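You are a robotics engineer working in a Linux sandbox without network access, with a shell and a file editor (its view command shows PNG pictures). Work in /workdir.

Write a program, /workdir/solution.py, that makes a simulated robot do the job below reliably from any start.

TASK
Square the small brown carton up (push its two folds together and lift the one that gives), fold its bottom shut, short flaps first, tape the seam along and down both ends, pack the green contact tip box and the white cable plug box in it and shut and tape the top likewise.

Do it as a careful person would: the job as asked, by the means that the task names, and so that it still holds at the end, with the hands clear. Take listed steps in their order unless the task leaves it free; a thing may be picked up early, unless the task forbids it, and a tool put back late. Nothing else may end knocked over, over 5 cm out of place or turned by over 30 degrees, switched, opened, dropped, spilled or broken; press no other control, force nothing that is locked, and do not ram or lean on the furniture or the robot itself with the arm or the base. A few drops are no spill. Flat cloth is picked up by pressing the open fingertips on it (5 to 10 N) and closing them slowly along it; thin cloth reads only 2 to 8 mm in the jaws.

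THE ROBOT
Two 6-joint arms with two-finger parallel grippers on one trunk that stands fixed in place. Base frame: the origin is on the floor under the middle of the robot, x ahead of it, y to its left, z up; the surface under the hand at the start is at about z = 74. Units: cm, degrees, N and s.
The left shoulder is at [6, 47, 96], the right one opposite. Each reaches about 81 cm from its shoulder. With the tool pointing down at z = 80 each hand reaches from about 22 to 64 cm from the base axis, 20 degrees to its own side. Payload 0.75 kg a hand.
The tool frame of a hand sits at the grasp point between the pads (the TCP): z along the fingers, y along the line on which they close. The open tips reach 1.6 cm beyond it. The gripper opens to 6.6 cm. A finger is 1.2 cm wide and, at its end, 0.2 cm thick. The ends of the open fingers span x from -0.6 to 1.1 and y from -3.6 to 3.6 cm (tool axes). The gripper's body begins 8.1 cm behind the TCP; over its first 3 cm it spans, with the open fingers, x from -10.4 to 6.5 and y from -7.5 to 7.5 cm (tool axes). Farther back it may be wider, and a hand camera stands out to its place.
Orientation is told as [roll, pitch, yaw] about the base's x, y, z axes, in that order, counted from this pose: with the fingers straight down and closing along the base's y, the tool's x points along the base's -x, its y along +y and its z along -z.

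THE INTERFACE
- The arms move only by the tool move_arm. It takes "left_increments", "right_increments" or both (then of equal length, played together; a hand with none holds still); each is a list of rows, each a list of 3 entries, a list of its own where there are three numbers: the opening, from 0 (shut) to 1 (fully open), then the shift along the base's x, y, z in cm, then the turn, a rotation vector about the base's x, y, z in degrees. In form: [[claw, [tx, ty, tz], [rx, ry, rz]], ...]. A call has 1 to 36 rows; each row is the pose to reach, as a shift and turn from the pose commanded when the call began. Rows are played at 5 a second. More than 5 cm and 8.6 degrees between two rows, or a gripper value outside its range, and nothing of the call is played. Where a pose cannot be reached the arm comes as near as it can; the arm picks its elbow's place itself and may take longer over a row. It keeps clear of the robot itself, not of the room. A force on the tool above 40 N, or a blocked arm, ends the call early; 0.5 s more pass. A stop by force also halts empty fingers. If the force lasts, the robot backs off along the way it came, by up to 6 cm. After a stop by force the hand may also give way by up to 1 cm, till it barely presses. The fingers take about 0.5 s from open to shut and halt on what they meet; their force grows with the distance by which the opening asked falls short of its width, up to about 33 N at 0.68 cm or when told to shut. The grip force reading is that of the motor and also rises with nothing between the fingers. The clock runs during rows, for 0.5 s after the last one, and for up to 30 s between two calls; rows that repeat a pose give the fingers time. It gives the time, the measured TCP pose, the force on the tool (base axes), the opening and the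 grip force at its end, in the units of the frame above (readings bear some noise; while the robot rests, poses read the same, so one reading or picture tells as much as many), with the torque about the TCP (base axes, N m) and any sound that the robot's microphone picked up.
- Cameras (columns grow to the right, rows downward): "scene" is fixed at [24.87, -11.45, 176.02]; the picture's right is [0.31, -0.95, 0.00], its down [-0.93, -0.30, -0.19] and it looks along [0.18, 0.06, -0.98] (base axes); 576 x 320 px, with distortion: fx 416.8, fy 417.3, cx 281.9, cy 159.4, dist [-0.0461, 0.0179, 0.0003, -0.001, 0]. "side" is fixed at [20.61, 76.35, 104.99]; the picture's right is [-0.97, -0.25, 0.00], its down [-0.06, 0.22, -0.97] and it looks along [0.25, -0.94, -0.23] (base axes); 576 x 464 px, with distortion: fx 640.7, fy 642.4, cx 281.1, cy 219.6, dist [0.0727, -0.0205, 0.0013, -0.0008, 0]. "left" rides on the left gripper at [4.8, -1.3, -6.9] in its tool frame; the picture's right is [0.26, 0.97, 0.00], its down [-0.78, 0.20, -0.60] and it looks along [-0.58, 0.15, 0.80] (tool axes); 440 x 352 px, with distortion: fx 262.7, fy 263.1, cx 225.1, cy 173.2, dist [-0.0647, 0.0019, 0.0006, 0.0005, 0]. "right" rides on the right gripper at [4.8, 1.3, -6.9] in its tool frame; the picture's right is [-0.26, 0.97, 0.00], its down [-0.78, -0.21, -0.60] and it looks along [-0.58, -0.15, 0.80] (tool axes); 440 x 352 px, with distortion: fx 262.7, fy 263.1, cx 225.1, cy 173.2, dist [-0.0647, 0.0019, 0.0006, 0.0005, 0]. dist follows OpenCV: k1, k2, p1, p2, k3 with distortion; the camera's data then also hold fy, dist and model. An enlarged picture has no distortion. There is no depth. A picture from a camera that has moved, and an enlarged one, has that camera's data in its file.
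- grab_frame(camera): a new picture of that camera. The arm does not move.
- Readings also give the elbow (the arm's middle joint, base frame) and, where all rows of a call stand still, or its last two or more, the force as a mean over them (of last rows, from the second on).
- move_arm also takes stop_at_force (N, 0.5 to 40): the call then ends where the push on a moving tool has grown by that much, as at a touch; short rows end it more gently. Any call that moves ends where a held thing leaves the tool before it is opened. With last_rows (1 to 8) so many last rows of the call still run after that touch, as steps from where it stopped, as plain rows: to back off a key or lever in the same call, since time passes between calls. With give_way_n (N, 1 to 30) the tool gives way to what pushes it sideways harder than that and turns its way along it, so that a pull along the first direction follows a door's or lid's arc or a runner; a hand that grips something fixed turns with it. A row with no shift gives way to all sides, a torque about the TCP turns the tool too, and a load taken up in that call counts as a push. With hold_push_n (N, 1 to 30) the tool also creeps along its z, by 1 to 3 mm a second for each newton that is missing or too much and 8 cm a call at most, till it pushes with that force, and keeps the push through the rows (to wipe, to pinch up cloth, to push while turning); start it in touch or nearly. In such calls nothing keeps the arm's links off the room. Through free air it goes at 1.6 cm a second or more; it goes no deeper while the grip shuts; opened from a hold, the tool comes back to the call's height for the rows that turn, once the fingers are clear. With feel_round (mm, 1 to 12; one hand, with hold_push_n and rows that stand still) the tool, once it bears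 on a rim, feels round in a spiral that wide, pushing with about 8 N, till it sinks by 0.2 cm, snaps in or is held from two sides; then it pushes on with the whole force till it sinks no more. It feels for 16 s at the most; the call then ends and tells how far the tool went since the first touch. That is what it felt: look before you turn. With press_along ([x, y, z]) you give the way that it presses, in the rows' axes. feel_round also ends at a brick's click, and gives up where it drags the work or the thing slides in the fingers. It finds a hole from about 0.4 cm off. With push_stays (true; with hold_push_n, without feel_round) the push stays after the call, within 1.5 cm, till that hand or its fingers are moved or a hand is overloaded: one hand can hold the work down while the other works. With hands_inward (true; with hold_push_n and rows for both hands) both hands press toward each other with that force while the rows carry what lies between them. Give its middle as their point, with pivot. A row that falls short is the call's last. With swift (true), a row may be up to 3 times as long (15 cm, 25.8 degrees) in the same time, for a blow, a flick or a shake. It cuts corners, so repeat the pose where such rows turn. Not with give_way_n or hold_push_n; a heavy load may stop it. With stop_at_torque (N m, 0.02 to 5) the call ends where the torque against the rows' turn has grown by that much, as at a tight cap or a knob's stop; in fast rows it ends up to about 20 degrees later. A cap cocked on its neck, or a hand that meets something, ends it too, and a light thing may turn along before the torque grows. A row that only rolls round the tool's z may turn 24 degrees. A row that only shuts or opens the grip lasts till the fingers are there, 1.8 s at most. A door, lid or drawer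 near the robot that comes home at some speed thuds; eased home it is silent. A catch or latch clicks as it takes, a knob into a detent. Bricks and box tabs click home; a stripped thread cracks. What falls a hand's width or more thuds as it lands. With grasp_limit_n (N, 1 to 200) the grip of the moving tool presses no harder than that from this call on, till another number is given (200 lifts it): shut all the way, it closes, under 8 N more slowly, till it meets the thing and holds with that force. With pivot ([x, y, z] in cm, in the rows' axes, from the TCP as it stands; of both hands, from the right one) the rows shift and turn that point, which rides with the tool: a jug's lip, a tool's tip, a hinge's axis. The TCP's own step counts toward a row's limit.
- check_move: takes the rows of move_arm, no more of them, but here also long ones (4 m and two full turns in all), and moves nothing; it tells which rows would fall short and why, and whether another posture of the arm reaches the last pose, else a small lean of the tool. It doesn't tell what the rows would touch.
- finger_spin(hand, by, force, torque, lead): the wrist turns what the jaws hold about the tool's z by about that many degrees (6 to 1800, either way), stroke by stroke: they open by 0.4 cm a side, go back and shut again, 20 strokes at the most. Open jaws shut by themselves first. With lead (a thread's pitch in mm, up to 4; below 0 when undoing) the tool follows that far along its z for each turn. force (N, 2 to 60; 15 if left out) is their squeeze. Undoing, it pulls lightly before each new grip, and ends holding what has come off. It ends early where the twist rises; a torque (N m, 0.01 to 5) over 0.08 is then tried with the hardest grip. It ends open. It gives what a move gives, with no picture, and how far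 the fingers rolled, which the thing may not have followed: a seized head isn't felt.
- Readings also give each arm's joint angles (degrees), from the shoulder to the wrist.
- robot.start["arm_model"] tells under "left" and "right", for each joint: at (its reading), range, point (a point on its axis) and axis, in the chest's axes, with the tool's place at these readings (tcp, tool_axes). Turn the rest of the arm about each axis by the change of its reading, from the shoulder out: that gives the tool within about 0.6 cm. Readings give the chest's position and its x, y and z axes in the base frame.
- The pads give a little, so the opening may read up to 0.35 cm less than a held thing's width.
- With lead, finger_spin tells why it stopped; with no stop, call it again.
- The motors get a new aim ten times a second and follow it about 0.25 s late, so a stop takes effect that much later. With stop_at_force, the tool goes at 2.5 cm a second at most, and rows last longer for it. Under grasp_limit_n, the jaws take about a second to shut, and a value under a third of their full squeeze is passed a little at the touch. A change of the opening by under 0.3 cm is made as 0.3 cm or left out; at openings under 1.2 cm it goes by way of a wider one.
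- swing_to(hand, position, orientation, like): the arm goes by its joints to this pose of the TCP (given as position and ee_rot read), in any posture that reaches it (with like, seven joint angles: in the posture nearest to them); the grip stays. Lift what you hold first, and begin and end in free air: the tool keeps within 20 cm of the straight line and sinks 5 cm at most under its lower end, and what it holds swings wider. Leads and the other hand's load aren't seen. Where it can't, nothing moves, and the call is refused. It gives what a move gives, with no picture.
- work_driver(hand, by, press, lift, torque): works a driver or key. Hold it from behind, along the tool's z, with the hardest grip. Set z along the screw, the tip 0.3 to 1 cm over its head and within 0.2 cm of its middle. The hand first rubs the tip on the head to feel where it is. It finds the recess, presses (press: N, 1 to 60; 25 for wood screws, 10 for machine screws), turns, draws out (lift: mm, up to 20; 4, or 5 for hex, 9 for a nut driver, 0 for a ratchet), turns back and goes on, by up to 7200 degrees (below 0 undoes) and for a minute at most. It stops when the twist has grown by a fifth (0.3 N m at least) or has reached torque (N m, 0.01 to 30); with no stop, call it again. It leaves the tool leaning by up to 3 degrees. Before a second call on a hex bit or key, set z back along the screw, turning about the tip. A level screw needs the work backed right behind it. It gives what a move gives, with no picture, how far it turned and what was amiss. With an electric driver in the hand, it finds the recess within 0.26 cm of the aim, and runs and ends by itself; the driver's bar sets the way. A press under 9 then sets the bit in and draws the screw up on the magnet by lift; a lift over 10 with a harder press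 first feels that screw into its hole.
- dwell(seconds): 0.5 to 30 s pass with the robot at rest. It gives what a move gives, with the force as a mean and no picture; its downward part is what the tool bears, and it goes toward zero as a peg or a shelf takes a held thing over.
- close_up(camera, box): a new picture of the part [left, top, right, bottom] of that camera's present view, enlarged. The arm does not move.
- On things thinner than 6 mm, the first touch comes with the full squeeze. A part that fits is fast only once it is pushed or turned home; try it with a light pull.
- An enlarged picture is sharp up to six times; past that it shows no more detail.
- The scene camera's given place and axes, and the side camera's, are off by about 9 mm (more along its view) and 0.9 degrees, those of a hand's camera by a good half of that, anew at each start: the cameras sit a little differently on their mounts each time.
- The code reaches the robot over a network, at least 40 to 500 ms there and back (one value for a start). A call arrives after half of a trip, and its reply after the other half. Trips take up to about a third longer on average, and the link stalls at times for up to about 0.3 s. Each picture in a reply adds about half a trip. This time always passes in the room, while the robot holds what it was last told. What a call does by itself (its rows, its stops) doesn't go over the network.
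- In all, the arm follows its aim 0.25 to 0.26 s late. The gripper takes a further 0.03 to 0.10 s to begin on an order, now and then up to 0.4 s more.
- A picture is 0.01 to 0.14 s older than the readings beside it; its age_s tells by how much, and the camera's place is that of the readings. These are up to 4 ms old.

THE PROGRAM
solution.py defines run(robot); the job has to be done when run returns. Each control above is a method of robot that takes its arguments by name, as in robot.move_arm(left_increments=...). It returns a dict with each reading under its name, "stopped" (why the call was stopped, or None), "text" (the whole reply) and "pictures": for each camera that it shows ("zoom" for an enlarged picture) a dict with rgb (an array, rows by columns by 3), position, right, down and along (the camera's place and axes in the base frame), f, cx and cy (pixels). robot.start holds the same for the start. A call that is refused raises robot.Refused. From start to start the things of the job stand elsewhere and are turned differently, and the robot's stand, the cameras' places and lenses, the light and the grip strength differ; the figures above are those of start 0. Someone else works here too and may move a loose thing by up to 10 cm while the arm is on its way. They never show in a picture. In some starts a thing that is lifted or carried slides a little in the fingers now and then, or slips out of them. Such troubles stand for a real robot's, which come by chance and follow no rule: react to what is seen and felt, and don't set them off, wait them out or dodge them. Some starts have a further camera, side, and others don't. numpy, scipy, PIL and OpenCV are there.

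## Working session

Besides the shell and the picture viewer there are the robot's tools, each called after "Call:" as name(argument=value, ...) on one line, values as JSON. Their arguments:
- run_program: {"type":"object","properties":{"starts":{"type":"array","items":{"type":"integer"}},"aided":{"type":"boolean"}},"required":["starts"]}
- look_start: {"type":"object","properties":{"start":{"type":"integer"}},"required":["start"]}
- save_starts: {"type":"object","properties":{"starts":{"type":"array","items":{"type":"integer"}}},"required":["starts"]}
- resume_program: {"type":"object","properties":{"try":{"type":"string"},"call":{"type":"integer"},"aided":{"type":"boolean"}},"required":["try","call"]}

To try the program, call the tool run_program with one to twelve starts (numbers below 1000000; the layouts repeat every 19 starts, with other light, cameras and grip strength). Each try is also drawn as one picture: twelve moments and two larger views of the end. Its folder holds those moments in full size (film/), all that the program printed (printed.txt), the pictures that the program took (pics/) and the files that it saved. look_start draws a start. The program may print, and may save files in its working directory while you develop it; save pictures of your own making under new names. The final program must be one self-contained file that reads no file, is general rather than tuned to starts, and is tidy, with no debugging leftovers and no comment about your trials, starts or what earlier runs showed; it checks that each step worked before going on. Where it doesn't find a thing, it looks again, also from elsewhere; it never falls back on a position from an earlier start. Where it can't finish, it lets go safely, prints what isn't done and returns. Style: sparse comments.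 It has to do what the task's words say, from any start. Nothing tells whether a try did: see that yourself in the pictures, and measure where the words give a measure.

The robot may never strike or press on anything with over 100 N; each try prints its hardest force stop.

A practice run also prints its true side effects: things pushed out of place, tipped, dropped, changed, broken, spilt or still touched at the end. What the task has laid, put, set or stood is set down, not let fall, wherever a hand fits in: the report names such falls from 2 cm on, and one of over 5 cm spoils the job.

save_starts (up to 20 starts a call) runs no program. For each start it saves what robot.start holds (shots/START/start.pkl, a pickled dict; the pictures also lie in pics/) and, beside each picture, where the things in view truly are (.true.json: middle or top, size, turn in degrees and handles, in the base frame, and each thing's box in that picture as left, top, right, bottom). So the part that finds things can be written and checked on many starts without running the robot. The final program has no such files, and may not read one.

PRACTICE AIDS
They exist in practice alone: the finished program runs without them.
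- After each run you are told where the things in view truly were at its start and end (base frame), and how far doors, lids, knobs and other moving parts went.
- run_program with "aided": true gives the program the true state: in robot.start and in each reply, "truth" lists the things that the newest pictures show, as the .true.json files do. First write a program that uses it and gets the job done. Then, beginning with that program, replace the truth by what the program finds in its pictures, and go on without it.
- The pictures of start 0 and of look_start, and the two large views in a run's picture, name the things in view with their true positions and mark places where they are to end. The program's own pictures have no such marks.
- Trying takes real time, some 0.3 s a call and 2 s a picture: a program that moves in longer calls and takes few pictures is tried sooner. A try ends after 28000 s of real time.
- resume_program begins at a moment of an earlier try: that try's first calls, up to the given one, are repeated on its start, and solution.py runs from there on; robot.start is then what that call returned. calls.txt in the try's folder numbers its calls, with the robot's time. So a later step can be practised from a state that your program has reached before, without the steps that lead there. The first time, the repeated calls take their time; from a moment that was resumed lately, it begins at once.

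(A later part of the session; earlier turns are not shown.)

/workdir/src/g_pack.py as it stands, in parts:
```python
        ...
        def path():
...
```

```bash
cd /workdir && for s in 68 60; do echo == $s; grep -n "tape \[\|MARK tape\|RETRY" runs/105_start$s/log.txt | cut -c1-160; done; tail -48 runs/105_start68/log.txt | cut -c1-200
```

```text
== 68
157:  tape [0.36 0.39 0.41 0.43 0.44 0.45 0.46 0.46 0.47 0.49 0.49]
158:  tape [0.55 0.53 0.53]
159:  tape [0.31 0.3  0.32 0.34 0.34 0.33 0.3  0.29 0.3  0.3  0.3 ]
160:  tape [0.39 0.34 0.37]
161:  tape [0.14 0.1  0.08 0.07 0.09 0.09 0.14 0.2  0.26 0.31 0.35]
162:MARK tape 381
303:  tape [0.35 0.39 0.4  0.42 0.43 0.45 0.46 0.46 0.47 0.48 0.48]
304:  tape [0.5  0.48 0.49]
305:  tape [0.32 0.33 0.34 0.33 0.33 0.32 0.32 0.31 0.32 0.3  0.29]
306:  tape [0.39 0.39 0.42]
307:  tape [ 0.32  0.31  0.31  0.28  0.26  0.22  0.18  0.12  0.03 -0.05 -0.11]
308:MARK tapeT 693
== 60
164:  RETRY the roller has left the seam tape>lay_tape>roll
172:  tape [0.4  0.42 0.44 0.46 0.46 0.47 0.48 0.48 0.49 0.5  0.49]
173:  tape [ 0.01  0.   -0.01]
226:  RETRY the arm was stopped: stopped in row 10 (right hand): the force on the tool passed its limit at 40 N (the readings are from after the stop); the comm
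235:  tape [0.41 0.42 0.43 0.45 0.47 0.48 0.49 0.49 0.5  0.49 0.5 ]
236:  tape [0.01 0.   0.  ]
300:  tape [0.4  0.41 0.43 0.46 0.46 0.48 0.48 0.49 0.49 0.49 0.49]
301:  tape [0.55 0.54 0.55]
302:  tape [0.42 0.41 0.42 0.4  0.42 0.42 0.41 0.41 0.39 0.4  0.4 ]
303:  tape [0.38 0.37 0.4 ]
304:  tape [-0.04 -0.05 -0.08  0.05  0.03  0.02  0.06  0.11  0.17  0.23  0.29]
305:MARK tape 600
438:  RETRY no tape is heard to come off the roll tape>lay_tape>roll
441:  RETRY the arm was stopped: stopped in row 8 (right hand): the arm was blocked; the commanded pose is now the measured one return_gun>put_gun_back>_travel2
449:  tape [0.39 0.42 0.43 0.45 0.45 0.47 0.48 0.48 0.49 0.49 0.5 ]
450:  tape [0.   0.   0.44]
510:  RETRY the arm was stopped: stopped in row 12 (right hand): the arm was blocked; the commanded pose is now the measured one tape>lay_tape>move>_play2>play
514:  RETRY the arm was stopped: stopped in row 6 (right hand): the arm was blocked; the commanded pose is now the measured one return_gun>put_gun_back>_travel2
523:  tape [0.4  0.43 0.43 0.46 0.46 0.47 0.48 0.49 0.48 0.49 0.5 ]
524:  tape [0.55 0.55 0.43]
525:  tape [0.44 0.41 0.42 0.43 0.42 0.41 0.41 0.4  0.4  0.39 0.39]
526:  tape [0.39 0.42 0.41]
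527:  tape [-0.29 -0.14 -0.19 -0.11 -0.04 -0.01  0.02  0.07  0.16  0.23  0.3 ]
528:MARK tapeT 1023
  >> 619 heard: rip
   620 (10.2, 1.65, 0, array([0., 0., 0.])) roller [10.8 -0.2  1.7] dev [-0.  8.  0.] e [ 0.1 -0.   0.2] w 2.18 c [ 39.2 -16.1 131. ] lag [-0.2  0.2 -1.2]
  >> 621 heard: rip
   622 (np.float64(7.3), 1.65, np.float64(-0.2), array([-0.1, -0.1,  0. ])) roller [ 7.8 -0.5  1.7] dev [-1.  8. -0.] e [0. 0. 0.] w 2.18 c [ 39.2 -16.1 131. ] lag [-0.4 -0.   0.5]
  >> 623 heard: rip
   624 (np.float64(5.3), 1.65, np.float64(-0.2), array([-0.1, -0.1,  0. ])) roller [ 6.  -0.4  1.7] dev [-1.  8. -0.] e [ 0. -0. -0.] w 2.18 c [ 39.2 -16.1 131. ] lag [-0.4  0.1  0.6]
   632 anchor F l[ 2. -2. 20.] r[2. 1. 2.] l[ 0.23  0.01 -0.32] r[-0.17  0.   -0.07] W89.1 backB:90 backT:90 c:[32.6, -21.8, 79.2] y131.0 t90 frontB:90 frontT:90 leftB:90 leftT:90 rightB:90 rightT:90
  see 633 carto 1 [ 38.9 -16.1 -49.1  -0.5  90.   90.   90.   90. ] [-0.2  0.  -0.1]
  >> 634 heard: rip
   635 (np.float64(3.3), 1.65, np.float64(-0.2), array([-0. , -0.1,  0. ])) roller [ 4.  -0.4  1.7] dev [-1.  8.  0.] e [-0.1  0.  -0. ] w 2.18 c [ 39.2 -16.1 131. ] lag [-0.3  0.   0.6]
  >> 636 heard: rip
   637 (np.float64(1.3), 1.65, np.float64(-0.2), array([ 0. , -0.1,  0. ])) roller [ 2.1 -0.1  1.7] dev [ 0.  8. -0.] e [ 0.  -0.1 -0.1] w 2.18 c [ 39.2 -16.1 131. ] lag [-0.5  0.1  0.4]
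  >> 638 heard: rip
   639 (np.float64(-0.7), 1.65, np.float64(-0.1), array([ 0., -0.,  0.])) roller [ 0.1 -0.1  1.7] dev [-0.  8.  0.] e [ 0.  -0.1  0. ] w 2.18 c [ 39.2 -16.1 131. ] lag [-0.2  0.2 -0.5]
  >> 640 heard: rip
   641 (np.float64(-2.7), 1.65, np.float64(-0.2), array([ 0. , -0.1,  0. ])) roller [-1.9 -0.1  1.7] dev [-1.  8. -0.] e [ 0.2 -0.  -0.1] w 2.18 c [ 39.2 -16.1 131. ] lag [-0.1  0.4 -0.1]
  >> 642 heard: rip
   643 (np.float64(-4.7), 1.65, np.float64(-0.0), array([ 0., -0.,  0.])) roller [-4.  -0.   1.7] dev [-1.  8.  0.] e [ 0.1  0.1 -0. ] w 2.18 c [ 39.2 -16.1 131. ] lag [-0.1  0.3 -0.2]
  >> 644 heard: rip
   645 (np.float64(-6.7), 1.65, np.float64(-0.1), array([ 0. , -0.1,  0. ])) roller [-5.9  0.2  1.7] dev [ 0.  8. -0.] e [ 0.1  0.1 -0. ] w 2.18 c [ 39.2 -16.1 131. ] lag [-0.   0.4 -0.1]
  >> 646 heard: rip
   647 (np.float64(-8.7), 1.65, np.float64(-0.0), array([-0. , -0.2,  0. ])) roller [-7.8  0.2  1.7] dev [-0.  8.  0.] e [0.2 0.1 0. ] w 2.18 c [ 39.2 -16.1 131. ] lag [-0.1  0.3 -0.1]
  >> 648 heard: rip
   649 (np.float64(-10.7), 1.65, np.float64(-0.1), array([-0.1, -0.2,  0. ])) roller [-10.1   0.1   1.7] dev [-0.  8. -0.] e [ 0.1  0.1 -0. ] w 2.18 c [ 39.2 -16.1 131. ] lag [-0.1  0.3 -0. ]
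   651 (-14.3, -0.1) roller [-14.2   0.4   0.8] dev [-0.  8. -1.] e [-0.  -0.   0.5] w 2.18 c [ 39.2 -16.1 131. ] lag [0.1 0.2 1. ]
  >> 652 heard: rip
   653 (-13.5, -0.1, 0, array([0., 0., 0.])) roller [-13.8   0.5   0.4] dev [ 0.  7. -4.] e [0.  0.  0.3] w 2.24 c [ 39.3 -16.1 131. ] lag [ 1.4 -0.4  3.1]
   655 (-13.5, -1.9, np.float64(-0.0), array([-0.1, -0.1, -0.1])) roller [-13.9  -0.3  -1.6] dev [ 1.  5. -4.] e [ 0.4 -0.1  0.6] w 2.27 c [ 39.3 -16.1 131. ] lag [ 0.6 -0.1  0.9]
   657 (-13.5, -1.9, np.float64(0.3), array([-0.2, -0.2, -0.3])) roller [-13.9  -0.8  -2.3] dev [ 2.  4. -6.] e [ 0.4 -0.1  0.4] w 2.30 c [ 39.3 -16.1 131. ] lag [ 0.9 -0.2  2.8]
   659 (-13.5, -1.9, np.float64(0.9), array([-0.2, -0.2, -0.2])) roller [-14.   -1.3  -3.8] dev [  5.   1. -10.] e [ 0.5 -0.2 -0.2] w 2.43 c [ 39.3 -16.2 131. ] lag [ 0.8 -0.1  3.6]
   661 (-13.5, -3.7, np.float64(1.3), array([-0.1, -0.1,  0.1])) roller [-14.   -1.3  -4.7] dev [  5.   0. -10.] e [ 0.3 -0.1  0.5] w 2.43 c [ 39.3 -16.2 131. ] lag [ 1.  -0.2  1. ]
   663 (-13.5, -3.7, np.float64(1.3), array([-0.2, -0.1, -0.2])) roller [-14.2  -1.3  -4.9] dev [  5.   0. -10.] e [ 0.4 -0.1  0.6] w 2.43 c [ 39.3 -16.2 131. ] lag [ 0.9 -0.2  0.8]
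   665 (-13.5, -3.7, np.float64(1.5), array([-0.2, -0.1, -0.3])) roller [-14.2  -1.4  -5.5] dev [  6.  -0. -11.] e [ 0.3 -0.1  0.3] w 2.46 c [ 39.3 -16.2 131. ] lag [ 1.1 -0.1  2.6]
  >> 666 heard: snap
   667 (-19, 5) roller [-20.3   1.2   5.3] dev [-1. 10. -7.] e [0.1 0.1 0.1] w 2.34 c [ 39.3 -16.2 131. ] lag [ 0.1 -0.6  2.9]
  see 683 tape  2 [ 49.5 -53.7  -1.8] [-0.3 -0.1 -0.8]
  see 683 tape  2 [ 49.7 -54.   20.3] [ 3.4  0.6 21.3]
  see 683 tape  2 [ 50.  -56.2  12.6] [ 3.7 -1.6 13.6]
  see 683 tape  2 None near [ 49. -54. -36.] 
  see 683 tape  2 [  47.8  -50.4 -166.5] [ 1.5  4.2 14.5]
  gun lies 0 [ 49.5  -53.68  -1.82] {'name': 'red tape gun', 'centre': [46.3, -54.6, 76.9], 'size': [30.7, 12.5, 5.8], 'yaw': -1.0, 'tilt': 0, 'foot_top_z': [74.0, 79.8], 'handles': [[36.9, -56.2, 76.
  see 685 carto 1 [ 38.9 -16.1 -49.1  -0.5  90.   90.   90.   90. ] [-0.3  0.1 -0.1]
  tape [0.35 0.39 0.4  0.42 0.43 0.45 0.46 0.46 0.47 0.48 0.48]
  tape [0.5  0.48 0.49]
  tape [0.32 0.33 0.34 0.33 0.33 0.32 0.32 0.31 0.32 0.3  0.29]
  tape [0.39 0.39 0.42]
  tape [ 0.32  0.31  0.31  0.28  0.26  0.22  0.18  0.12  0.03 -0.05 -0.11]
MARK tapeT 693
```

```bash
cd /workdir && sed -n '/MARK shut_flapsT/,$p' runs/105_start60/log.txt | grep -v "heard: rip" | cut -c1-190 | tail -90
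```

```text
   867 (np.float64(-6.7), 1.65, np.float64(0.2), array([ 0.5, -0.2,  0. ])) roller [-6.6  0.2  1.7] dev [-0.  1.  0.] e [-0.4 -0.  -0.1] w 2.18 c [ 48.5 -12.5 132. ] lag [-0.   0.4  0.5]
   869 (np.float64(-8.7), 1.65, np.float64(0.2), array([ 0.7, -0.1,  0. ])) roller [-8.7  0.5  1.8] dev [-0.  1. -0.] e [-0.3  0.  -0.1] w 2.18 c [ 48.5 -12.5 132. ] lag [-0.1  0.4 -0. ]
   871 (np.float64(-10.7), 1.65, np.float64(0.3), array([ 0.6, -0.2,  0. ])) roller [-10.6   0.5   1.7] dev [-1.  1. -0.] e [-0.2  0.   0.1] w 2.18 c [ 48.5 -12.5 132. ] lag [-0.1  0.3 -0.1]
   873 (-14.3, -0.1) roller [-14.7   0.4   1.1] dev [0. 1. 0.] e [-0.1 -0.1  1.1] w 2.18 c [ 48.5 -12.5 132. ] lag [0.1 0.2 1.2]
   875 (-13.5, -0.1, 0, array([0., 0., 0.])) roller [-13.4   0.4   1. ] dev [ 0.  1. -1.] e [ 0.3 -0.2  0.8] w 2.18 c [ 48.5 -12.5 132. ] lag [ 1.1 -0.5  3.6]
   877 (-13.5, -0.1, np.float64(0.5), array([-0. , -0. , -0.4])) roller [-13.2   0.3   1.1] dev [-0. -0. -1.] e [ 0.  -0.   1.3] w 2.18 c [ 48.5 -12.5 132. ] lag [ 1.4 -0.8  3.1]
   879 (-13.5, -0.1, np.float64(0.8), array([-0.1, -0.1, -0.8])) roller [-13.4   0.5   1. ] dev [-0.  0. -1.] e [-0.2  0.1  1.7] w 2.19 c [ 48.5 -12.5 132. ] lag [ 1.5 -0.9  2.6]
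   881 (-13.5, -1.9, np.float64(0.6), array([-0.2, -0.2, -1. ])) roller [-13.3   0.3   1.1] dev [-0. -1.  0.] e [-0.4  0.5  3. ] w 2.18 c [ 48.5 -12.5 132. ] lag [ 1.3 -0.9 -0.6]
   883 (-13.5, -1.9, np.float64(0.4), array([-0.4, -0.4, -1. ])) roller [-13.4  -0.3   1. ] dev [-0. -2. -0.] e [-0.2  0.3  2.9] w 2.18 c [ 48.5 -12.5 132. ] lag [ 1.2 -1.   1.1]
   885 (-13.5, -1.9, np.float64(0.7), array([-0.5, -0.4, -1. ])) roller [-13.3  -0.3   1.1] dev [ 0. -1.  0.] e [-0.5  0.5  2.8] w 2.18 c [ 48.5 -12.5 132. ] lag [ 1.8 -1.1  1.4]
   887 (-13.5, -3.7, np.float64(0.4), array([-0.5, -0.4, -1. ])) roller [-13.5  -0.1   0.9] dev [ 0. -2.  2.] e [-0.5  0.8  3.7] w 2.21 c [ 48.5 -12.5 132. ] lag [ 1.4 -0.8 -0.8]
   889 (-13.5, -3.7, np.float64(0.1), array([-0.7, -0.6, -1. ])) roller [-13.4  -0.4   1. ] dev [ 1. -2.  3.] e [-0.3  0.5  3.7] w 2.23 c [ 48.5 -12.5 132. ] lag [ 1.2 -0.9 -0.8]
   891 (-13.5, -3.7, np.float64(0.2), array([-0.7, -0.6, -1. ])) roller [-13.5  -0.5   0.9] dev [ 1. -2.  3.] e [-0.6  0.6  3.4] w 2.23 c [ 48.6 -12.5 132. ] lag [ 1.7 -1.2  0.5]
  >> 892 heard: snap
  RETRY no tape is heard to come off the roll tape>lay_tape>roll
  >> 894 stopped in row 8 (right hand): the arm was blocked; the commanded pose is now the measured one
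  stoplag right 7 22 [-2.34 -4.66 10.38] [ 67.55 -35.17 101.91] [ -4.  44.  44.  54.  76. -33.]
  RETRY the arm was stopped: stopped in row 8 (right hand): the arm was blocked; the commanded pose is now the measured one return_gun>put_gun_back>_travel2>travel>move>_play2>play
  see 907 tape  2 [ 59.5 -60.7  -6.4] 
  see 907 tape  2 [ 59.6 -61.2  17.3] 
  see 907 tape  2 [ 59.3 -62.2  13.1] 
  see 907 tape  2 [ 56.6 -60.7 -44.8] 
  see 907 tape  2 [  58.2  -56.1 -164.9] 
  gun lies 0 [ 59.47 -60.73  -6.39] None
  see 911 carto 1 [ 48.7 -12.5 -47.7  -0.1  90.   90.   90.   90. ] [0.1 0.  0.3]
  tape [0.39 0.42 0.43 0.45 0.45 0.47 0.48 0.48 0.49 0.49 0.5 ]
  tape [0.   0.   0.44]
  see 916 carto 1 [ 48.6 -12.5 -47.7  -0.2  90.   90.   90.   90. ] [ 0.1 -0.   0.3]
  see 919 tape  2 [ 59.5 -60.8  -6.4] 
  see 919 tape  2 [ 59.6 -61.2  19. ] 
  see 919 tape  2 [ 59.4 -62.   14. ] 
  see 919 tape  2 [ 58.3 -60.6 -38. ] 
  see 919 tape  2 [  58.1  -56.1 -163.8] 
  gun lies 0 [ 59.47 -60.76  -6.43] None
  see 922 tape  1 [ 59.2 -60.5  -5.1] [ 0.1 -0.2 -0.1]
   925 gun l[-0.33 -0.21 -0.1 ] r[ 0.29  0.13 -0.04] W88.7 c:[42.1, -18.3, 79.2] y132.0 t90 leftB:90 leftT:90
  see 927 carto 1 [ 48.7 -12.5 -47.7  -0.1  90.   90.   90.   90. ] [0.1 0.  0.3]
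   933 anchor F l[-5.  4. 20.] r[-2.  0.  5.] l[-0.19 -0.19 -0.18] r[ 0.48  0.1  -0.08] W88.7 backB:90 backT:90 c:[42.1, -18.3, 79.2] y132.0 t90 frontB:90 frontT:90 leftB:90 leftT:90 rightB:
  see 934 carto 1 [ 48.6 -12.5 -47.6  -0.3  90.   90.   90.   90. ] [0.1 0.  0.4]
  tilt (-20, 65, 0) 10.79
  hold [ 6.82 -1.43 -0.11  0.08] [0.28 0.36 0.09 0.07] 0.56
  hold [ 5.57 -0.99 -0.27  0.41] [0.18 0.41 0.19 0.04] 0.71
  tilt (-20, 65, 0) 13.75
   943 (17.5, -3.7) roller [15.5  0.1 -4.8] dev [-0.  7.  1.] e [ 0.1  0.1 -1.1] w 2.18 c [ 48.6 -12.5 132. ] lag [-0.1  0.2  4.4]
   945 (15.5, -4.1) roller [15.4  0.2 -3.6] dev [0. 7. 0.] e [-0.1 -0.1  0. ] w 2.18 c [ 48.6 -12.5 132. ] lag [-0.2 -0.   4.3]
   947 (13.5, -4.1, 0, array([0., 0., 0.])) roller [13.6  0.1 -3.7] dev [-0.  8.  2.] e [-0.2  0.1  0.2] w 2.19 c [ 48.6 -12.5 132. ] lag [-0.6  1.4  4. ]
   949 (13.5, -2.3, np.float64(0.3), array([ 0.1,  0.1, -0.1])) roller [13.7  0.3 -2.1] dev [0. 8. 3.] e [-0.3  0.1  0.2] w 2.19 c [ 48.5 -12.5 132. ] lag [-0.6  1.3  4.6]
   951 (13.5, -0.4, np.float64(0.6), array([ 0.2,  0.1, -0.2])) roller [13.5  0.4 -0.3] dev [-0.  8.  3.] e [-0.3  0.1  0.3] w 2.21 c [ 48.5 -12.5 132. ] lag [-0.8  1.3  4.6]
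   953 (10.7, 3) roller [10.9  0.5  3.6] dev [-1.  8.  1.] e [-0.1 -0.1  0.2] w 2.19 c [ 48.5 -12.5 132. ] lag [-0.6 -0.1  3.7]
   955 (10.2, 1.65, 0, array([0., 0., 0.])) roller [9.6 0.1 1.7] dev [-0.  8.  1.] e [-0.6  0.2 -0.4] w 2.19 c [ 48.5 -12.5 132. ] lag [-0.1  0.2  0.1]
   957 (np.float64(7.3), 1.65, np.float64(0.3), array([ 0.6, -0.2,  0. ])) roller [7.1 0.3 1.8] dev [-0.  6. -0.] e [-0.4  0.  -0.1] w 2.18 c [ 48.5 -12.5 132. ] lag [-0.4  0.1  1. ]
   959 (np.float64(5.3), 1.65, np.float64(0.3), array([ 0.6, -0.2,  0. ])) roller [5.2 0.4 1.8] dev [-0.  6. -0.] e [-0.3  0.  -0.2] w 2.18 c [ 48.5 -12.5 132. ] lag [-0.5  0.   1. ]
   961 (np.float64(3.3), 1.65, np.float64(0.4), array([ 0.6, -0.2,  0. ])) roller [3.4 0.2 1.7] dev [-1.  6.  0.] e [-0.3 -0.1  0. ] w 2.18 c [ 48.5 -12.5 132. ] lag [-0.5  0.1  0.8]
   963 (np.float64(1.3), 1.65, np.float64(0.3), array([ 0.5, -0.2,  0. ])) roller [1.1 0.3 1.8] dev [-0.  6. -0.] e [-0.3 -0.1 -0.1] w 2.18 c [ 48.5 -12.5 132. ] lag [-0.4  0.   0.9]
   965 (np.float64(-0.7), 1.65, np.float64(0.4), array([ 0.5, -0.2,  0. ])) roller [-0.7  0.3  1.8] dev [-1.  6.  0.] e [-0.3 -0.1  0. ] w 2.18 c [ 48.5 -12.5 132. ] lag [-0.4  0.1  0.9]
   967 (np.float64(-2.7), 1.65, np.float64(0.3), array([ 0.5, -0.1,  0. ])) roller [-2.9  0.3  1.8] dev [-1.  6. -0.] e [-0.3 -0.1 -0.1] w 2.18 c [ 48.5 -12.5 132. ] lag [-0.4 -0.   0.9]
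   969 (np.float64(-4.7), 1.65, np.float64(0.4), array([ 0.5, -0.2,  0. ])) roller [-4.9  0.2  1.8] dev [-1.  6.  0.] e [-0.3 -0.  -0. ] w 2.18 c [ 48.5 -12.5 132. ] lag [-0.4 -0.   0.9]
   971 (np.float64(-6.7), 1.65, np.float64(0.4), array([ 0.5, -0.2,  0. ])) roller [-6.8 -0.3  1.8] dev [-1.  5. -0.] e [-0.4 -0.3 -0.1] w 2.18 c [ 48.5 -12.5 132. ] lag [-0.2  0.2  0.8]
   973 (np.float64(-8.7), 1.65, np.float64(0.4), array([0.7, 0. , 0. ])) roller [-8.5  0.3  1.6] dev [-1.  5.  0.] e [-0.1 -0.2 -0. ] w 2.18 c [ 48.5 -12.5 132. ] lag [-0.1  0.4 -0.2]
   975 (np.float64(-10.7), 1.65, np.float64(0.4), array([0.5, 0. , 0. ])) roller [-10.8   0.2   1.7] dev [-1.  5. -0.] e [-0.1 -0.2 -0. ] w 2.18 c [ 48.5 -12.5 132. ] lag [-0.1  0.3 -0.2]
   977 (-14.3, -0.1) roller [-15.    0.3   1. ] dev [-0.  6. -1.] e [ 0.1 -0.1  1.1] w 2.18 c [ 48.5 -12.5 132. ] lag [0.2 0.1 1.3]
   979 (-13.5, -0.1, 0, array([0., 0., 0.])) roller [-13.2   0.2   1.2] dev [-0.  5. -0.] e [ 0.5 -0.4  0.5] w 2.18 c [ 48.6 -12.6 132. ] lag [ 1.  -0.5  3.9]
   981 (-13.5, -0.1, np.float64(0.9), array([-0. , -0. , -0.3])) roller [-13.3   0.3   1.1] dev [ 0.  5. -1.] e [ 0.  -0.   1.2] w 2.19 c [ 48.6 -12.6 132. ] lag [ 1.6 -0.9  3.3]
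   983 (-13.5, -0.1, np.float64(1.3), array([-0.1, -0.1, -0.8])) roller [-13.5   0.3   1. ] dev [ 0.  5. -2.] e [-0.2  0.1  1.7] w 2.19 c [ 48.6 -12.6 132. ] lag [ 1.7 -1.   2.6]
   985 (-13.5, -1.9, np.float64(1.1), array([-0.2, -0.2, -1. ])) roller [-13.4   0.3   1. ] dev [ 0.  4. -1.] e [-0.3  0.4  3.1] w 2.18 c [ 48.6 -12.6 132. ] lag [ 1.5 -0.9 -0.7]
   987 (-13.5, -1.9, np.float64(1.0), array([-0.4, -0.4, -1. ])) roller [-13.2  -0.1   1.1] dev [ 0.  4. -0.] e [-0.4  0.2  2.9] w 2.18 c [ 48.6 -12.6 132. ] lag [ 1.5 -1.   1.3]
   989 (-13.5, -1.9, np.float64(1.2), array([-0.4, -0.4, -1. ])) roller [-13.4  -0.2   0.9] dev [-0.  4. -1.] e [-0.6  0.4  2.8] w 2.18 c [ 48.6 -12.6 132. ] lag [ 2.1 -1.1  1.4]
   991 (-13.5, -3.7, np.float64(1.0), array([-0.4, -0.4, -1. ])) roller [-13.4  -0.1   1. ] dev [-0.  2.  2.] e [-0.5  0.7  3.9] w 2.19 c [ 48.6 -12.6 132. ] lag [ 1.7 -0.9 -1. ]
   993 (-13.5, -3.7, np.float64(0.7), array([-0.7, -0.6, -1. ])) roller [-13.5  -0.4   0.9] dev [1. 3. 2.] e [-0.3  0.6  3.8] w 2.19 c [ 48.7 -12.6 132. ] lag [ 1.3 -1.1 -0.9]
   995 (-13.5, -3.7, np.float64(0.7), array([-0.8, -0.7, -1. ])) roller [-13.5  -0.8   1. ] dev [1. 3. 3.] e [-0.6  0.6  3.5] w 2.21 c [ 48.7 -12.6 132. ] lag [ 1.6 -1.3  0.6]
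  stoplag right 11 36 [ 2.21 -1.98 13.05] [29.72  9.25 90.23] [ 84.  57.  52. -70.  81.  35.]
  RETRY the arm was stopped: stopped in row 12 (right hand): the arm was blocked; the commanded pose is now the measured one tape>lay_tape>move>_play2>play
  >> 997 stopped in row 6 (right hand): the arm was blocked; the commanded pose is now the measured one
  stoplag right 5 36 [ 5.4  -4.41  8.68] [29.98  9.76 94.66] [ 84.  57.  44. -67.  85.  22.]
  stoplag left 5 36 [-0.01  0.33 -0.77] [47.53 -0.66 86.19] [ 36.  50.  65.  63.  55. -98.]
  RETRY the arm was stopped: stopped in row 6 (right hand): the arm was blocked; the commanded pose is now the measured one return_gun>put_gun_back>_travel2>travel>move>_play2>play
  >> 998 heard: snap
  see 1011 tape  2 [ 59.2 -61.   -8.6] 
  see 1011 tape  2 [ 59.4 -61.5  17.2] 
  see 1011 tape  2 [ 59.  -62.2  12.1] 
  see 1011 tape  2 [ 58.  -60.8 -37.9] 
  see 1011 tape  2 [  58.1  -56.2 -167. ] 
  gun lies 0 [ 59.2  -61.02  -8.65] None
  see 1015 carto 1 [ 49.1 -12.9 -47.   -0.1  90.   90.   90.   90. ] [0.1 0.  0. ]
  tape [0.4  0.43 0.43 0.46 0.46 0.47 0.48 0.49 0.48 0.49 0.5 ]
  tape [0.55 0.55 0.43]
  tape [0.44 0.41 0.42 0.43 0.42 0.41 0.41 0.4  0.4  0.39 0.39]
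  tape [0.39 0.42 0.41]
  tape [-0.29 -0.14 -0.19 -0.11 -0.04 -0.01  0.02  0.07  0.16  0.23  0.3 ]
MARK tapeT 1023
```

```bash
cd /workdir && ls runs/105_start60/pics | tail -30; ls runs/105_start60; cat dev/pics.py | head -30; grep -n "tilt" runs/105_start60/log.txt runs/105_start58/log.txt | grep -v handles
```

```text
969_zoom.json
969_zoom.png
971_zoom.json
971_zoom.png
974_scene.json
974_scene.png
976_scene.json
976_scene.png
978_scene.json
978_scene.png
980_scene.json
980_scene.png
982_scene.json
982_scene.png
984_scene.json
984_scene.png
986_scene.json
986_scene.png
988_scene.json
988_scene.png
990_scene.json
990_scene.png
992_scene.json
992_scene.png
994_scene.json
994_scene.png
996_scene.json
996_scene.png
998_scene.json
998_scene.png
cal.pkl
calls.txt
film
film.png
gun_345.pkl
gun_347.pkl
gun_439.pkl
gun_441.pkl
gun_527.pkl
gun_529.pkl
gun_826.pkl
gun_828.pkl
gun_938.pkl
gun_940.pkl
loc_1011.pkl
loc_1015.pkl
loc_217.pkl
loc_220.pkl
loc_223.pkl
loc_238.pkl
loc_248.pkl
loc_253.pkl
loc_257.pkl
loc_259.pkl
loc_288.pkl
loc_296.pkl
loc_298.pkl
loc_320.pkl
loc_331.pkl
loc_334.pkl
loc_341.pkl
loc_374.pkl
loc_408.pkl
loc_411.pkl
loc_416.pkl
loc_419.pkl
loc_422.pkl
loc_427.pkl
loc_435.pkl
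loc_44.pkl
loc_495.pkl
loc_499.pkl
loc_504.pkl
loc_507.pkl
loc_510.pkl
loc_515.pkl
loc_523.pkl
loc_590.pkl
loc_592.pkl
loc_601.pkl
loc_610.pkl
loc_625.pkl
loc_646.pkl
loc_649.pkl
loc_652.pkl
loc_662.pkl
loc_675.pkl
loc_694.pkl
loc_707.pkl
loc_709.pkl
loc_712.pkl
loc_716.pkl
loc_726.pkl
loc_731.pkl
loc_735.pkl
loc_737.pkl
loc_769.pkl
loc_777.pkl
loc_779.pkl
loc_803.pkl
loc_814.pkl
loc_817.pkl
loc_822.pkl
loc_855.pkl
loc_907.pkl
loc_911.pkl
loc_916.pkl
loc_919.pkl
loc_922.pkl
loc_927.pkl
loc_934.pkl
log.txt
pics
printed.txt
solution.py
state_clear_boxes.bin
state_pack.bin
state_shut_flaps.bin
state_shut_flapsT.bin
state_square_up.bin
state_stand_up.bin
state_survey.bin
state_tape.bin
state_tapeT.bin
state_turn_upright.bin
#!/usr/bin/env python3
"""pics.py RUN/s:n ... : montage by call numbers from several tries; C=cols S=scale"""
import sys,glob,os
sys.path.insert(0,'/workdir/dev'); from mont import mont
def pic(run,n):
    d='/workdir/runs/'+run.replace('/','_start')
    calls=[l for l in open(d+'/calls.txt')]
    pics=sorted((f for f in glob.glob(d+'/pics/*.png') if not os.path.basename(f).startswith('000')),key=lambda f:int(os.path.basename(f).split('_')[0]))
    shots=[int(l.split()[0].rstrip(':')) for l in calls if 'grab_frame' in l or 'close_up' in l]
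    shots=shots[len(shots)-len(pics):] if len(shots)>len(pics) else shots
    return pics[min(range(len(shots)),key=lambda i:abs(shots[i]-int(n)))]
if __name__=='__main__':
    mont([pic(*a.split(':')) for a in sys.argv[1:]],'/workdir/m1.png',int(os.environ.get('C',3)),float(os.environ.get('S',.7)))
runs/105_start60/log.txt:122:  tilt (-10, 65, 0) 5.10
runs/105_start60/log.txt:125:  tilt (-30, 65, 0) 23.85
runs/105_start60/log.txt:186:  tilt (-10, 65, 0) 5.77
runs/105_start60/log.txt:189:  tilt (-10, 65, 0) 13.33
runs/105_start60/log.txt:249:  tilt (-10, 65, 0) 8.94
runs/105_start60/log.txt:252:  tilt (-20, 65, 0) 25
runs/105_start60/log.txt:331:{'name': 'green contact tip box', 'centre': [52.1, 5.3, 76.5], 'size': [10.0, 5.0, 3.5], 'yaw': 99.0, 'tilt': 1, 'foot_top_z': [74.7, 78.3]}
runs/105_start60/log.txt:343:{'name': 'white cable plug box', 'centre': [45.1, 3.4, 77.1], 'size': [12.5, 5.5, 4.5], 'yaw': -81.0, 'tilt': 0, 'foot_top_z': [74.8, 79.3]}
runs/105_start60/log.txt:390:  tilt (-20, 65, 0) 10.46
runs/105_start60/log.txt:393:  tilt (-30, 65, 0) 12.95
runs/105_start60/log.txt:463:  tilt (-20, 65, 0) 10.79
runs/105_start60/log.txt:466:  tilt (-20, 65, 0) 13.75
runs/105_start58/log.txt:104:  tilt (-10, 65, 4) 12.75
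runs/105_start58/log.txt:107:  tilt (-10, 65, 4) 7.01
runs/105_start58/log.txt:187:{'name': 'green contact tip box', 'centre': [51.0, 3.8, 76.5], 'size': [10.0, 5.0, 3.5], 'yaw': 101.0, 'tilt': 0, 'foot_top_z': [74.7, 78.2]}
runs/105_start58/log.txt:197:{'name': 'white cable plug box', 'centre': [43.7, 1.6, 77.0], 'size': [12.5, 5.5, 4.5], 'yaw': 101.0, 'tilt': 0, 'foot_top_z': [74.7, 79.2]}
runs/105_start58/log.txt:243:  tilt (-30, 65, 0) 11.05
runs/105_start58/log.txt:246:  tilt (-30, 65, 0) 13.44
runs/105_start58/log.txt:312:  tilt (-20, 65, 0) 11.90
runs/105_start58/log.txt:315:  tilt (-20, 65, 0) 9.51
```

```bash
cd /workdir && S=1.3 C=2 dev/pics.py 105/60:977 105/60:995 105/58:655 105/68:657; sed -n '/MARK shut_flapsT/,$p' runs/105_start58/log.txt | grep -v "heard: rip" | cut -c1-190 | sed -n 24,42p
```

```text
   631 anchor F l[ 0.  1. 25.] r[3. 0. 4.] l[ 0.07  0.13 -0.48] r[-0.59  0.11 -0.  ] W89.3 backB:90 backT:90 c:[40.9, -19.3, 79.2] y131.0 t90 frontB:90 frontT:90 leftB:90 leftT:90 rightB:90 
  see 632 carto 1 [ 47.6 -13.4 -48.7  -2.2  90.   90.   90.   90. ] [0.2 0.2 0.3]
   634 (np.float64(3.3), 1.65, np.float64(0.2), array([ 0.6, -0.2,  0. ])) roller [3.6 0.3 1.6] dev [-1.  1.  0.] e [-0.3 -0.1 -0.1] w 2.17 c [ 47.5 -13.6 131. ] lag [-0.5  0.2  0.8]
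   636 (np.float64(1.3), 1.65, np.float64(0.3), array([ 0.5, -0.2,  0. ])) roller [1.4 0.4 1.7] dev [-1.  1. -1.] e [-0.2 -0.1 -0.1] w 2.17 c [ 47.5 -13.6 131. ] lag [-0.5  0.2  0.8]
   638 (np.float64(-0.7), 1.65, np.float64(0.3), array([ 0.5, -0.1,  0. ])) roller [-0.8  0.4  1.7] dev [-1.  1. -0.] e [-0.3 -0.1 -0. ] w 2.17 c [ 47.5 -13.6 131. ] lag [-0.5  0.1  0.8]
   640 (np.float64(-2.7), 1.65, np.float64(0.3), array([ 0.5, -0.2,  0. ])) roller [-2.5  0.4  1.6] dev [-1.  1.  0.] e [-0.4  0.  -0. ] w 2.17 c [ 47.5 -13.6 131. ] lag [-0.4  0.   0.8]
   642 (np.float64(-4.7), 1.65, np.float64(0.3), array([ 0.5, -0.2,  0. ])) roller [-4.5  0.1  1.7] dev [-1.  1. -0.] e [-0.4 -0.3 -0.1] w 2.17 c [ 47.5 -13.6 131. ] lag [-0.4  0.2  0.6]
   644 (np.float64(-6.7), 1.65, np.float64(0.3), array([ 0.6, -0. ,  0. ])) roller [-6.6  0.7  1.7] dev [-0.  1.  0.] e [-0.3  0.  -0. ] w 2.17 c [ 47.5 -13.6 131. ] lag [-0.1  0.3 -0.2]
   646 (np.float64(-8.7), 1.65, np.float64(0.3), array([ 0.5, -0.2,  0. ])) roller [-8.5  0.5  1.7] dev [-1.  1.  0.] e [-0.2 -0.  -0.1] w 2.17 c [ 47.5 -13.6 131. ] lag [-0.2  0.3  0. ]
   648 (np.float64(-10.7), 1.65, np.float64(0.3), array([ 0.5, -0.2,  0. ])) roller [-10.7   0.5   1.7] dev [-1.  1. -1.] e [-0.2  0.  -0.1] w 2.17 c [ 47.5 -13.6 131. ] lag [-0.1  0.3 -0.1]
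   650 (-14.3, -0.1) roller [-14.8   0.5   0.5] dev [-0.  1. -1.] e [-0.1 -0.2  0.7] w 2.17 c [ 47.5 -13.6 131. ] lag [0.2 0.3 1.5]
   652 (-13.5, -0.1, 0, array([0., 0., 0.])) roller [-13.1   0.7   1.1] dev [ 0.  0. -1.] e [ 0.6 -0.4  0.8] w 2.17 c [ 47.6 -13.7 131. ] lag [ 0.7 -0.3  3.5]
   654 (-13.5, -1.9, np.float64(0.7), array([-0.1, -0.1, -0.5])) roller [-13.1   0.7   1.1] dev [-0. -1. -0.] e [-0.1  0.3  2.5] w 2.17 c [ 47.6 -13.7 131. ] lag [ 1.4 -1.  -0.3]
   656 (-13.5, -1.9, np.float64(0.9), array([-0.4, -0.3, -1. ])) roller [-13.1   0.7   1.2] dev [-0. -0.  1.] e [-0.4  0.6  2.6] w 2.17 c [ 47.6 -13.7 131. ] lag [ 1.3 -1.   1. ]
   658 (-13.5, -1.9, np.float64(0.9), array([-0.6, -0.5, -1. ])) roller [-13.1   0.3   1.2] dev [ 0. -1.  1.] e [-0.5  0.5  2.8] w 2.17 c [ 47.6 -13.7 131. ] lag [ 1.3 -0.9  1.2]
   660 (-13.5, -3.7, np.float64(0.8), array([-0.6, -0.5, -1. ])) roller [-13.2   0.4   1.1] dev [-0. -1.  4.] e [-0.6  1.   3.4] w 2.24 c [ 47.6 -13.7 131. ] lag [ 1.5 -0.9 -0.6]
   662 (-13.5, -3.7, np.float64(0.2), array([-0.8, -0.7, -1. ])) roller [-13.1  -0.1   1.1] dev [-0. -1.  5.] e [-0.3  0.6  3.1] w 2.24 c [ 47.6 -13.7 131. ] lag [ 1.1 -0.9 -0.5]
   664 (-13.5, -3.7, np.float64(0.4), array([-0.7, -0.6, -1. ])) roller [-13.2  -0.1   1. ] dev [-1. -1.  6.] e [-0.6  0.8  2.8] w 2.28 c [ 47.6 -13.7 131. ] lag [ 1.9 -1.3  0.6]
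   666 (-19, 5) roller [-19.5   0.    5.8] dev [ 1. -0. -1.] e [-0.1 -0.2  0.3] w 2.17 c [ 47.6 -13.7 131. ] lag [-0.  -0.6  3.4]
```

View /workdir/m1.png

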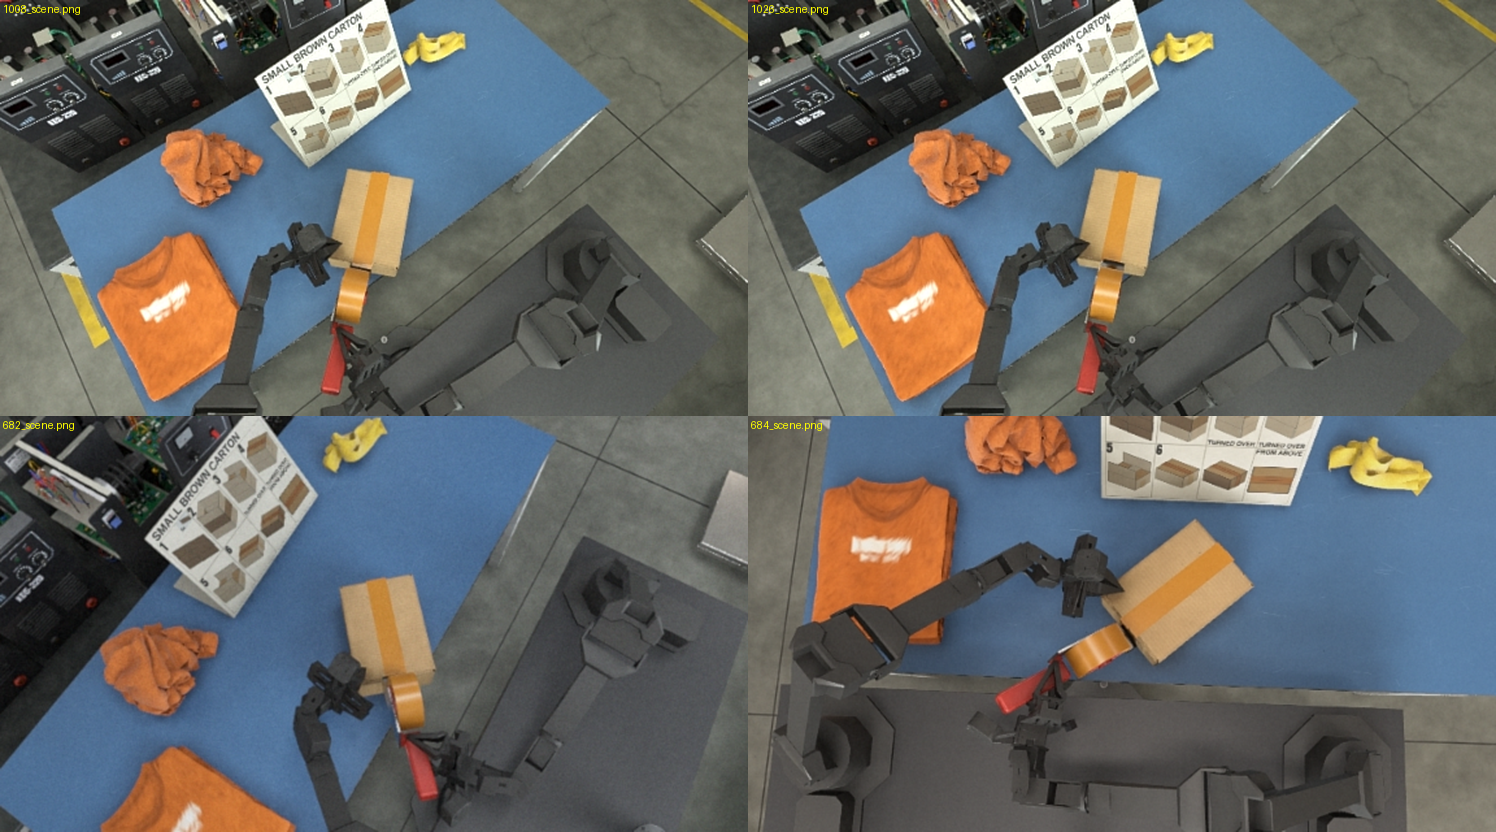

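```bash
cd /workdir && tail -12 runs/105_start68/calls.txt | cut -c1-100; ls -t runs/105_start68/pics/*left.png | head -2; python3 - <<'E'
import glob,os,cv2,numpy as np
ims=[]
for s in (68,60,58):
    for cam in ('left','right'):
        f=sorted(glob.glob(f'/workdir/runs/105_start{s}/pics/*_{cam}.png'),key=lambda f:int(os.path.basename(f).split('_')[0]))[-1]
        ims.append(cv2.imread(f))
cv2.imwrite('/workdir/m1.png',np.vstack([np.hstack(ims[0::2]),np.hstack(ims[1::2])]))
E
```

```text
682 1136.1 s grab_frame
683 1136.5 s close_up
684 1138.1 s move_arm
685 1138.3 s close_up
686 1138.5 s close_up
687 1145.8 s move_arm
688 1145.9 s grab_frame
689 1153.0 s move_arm
690 1158.6 s move_arm
691 1158.8 s grab_frame
692 1164.5 s move_arm
693 1165.6 s dwell
runs/105_start68/pics/000_left.png
runs/105_start68/pics/016_left.png
```

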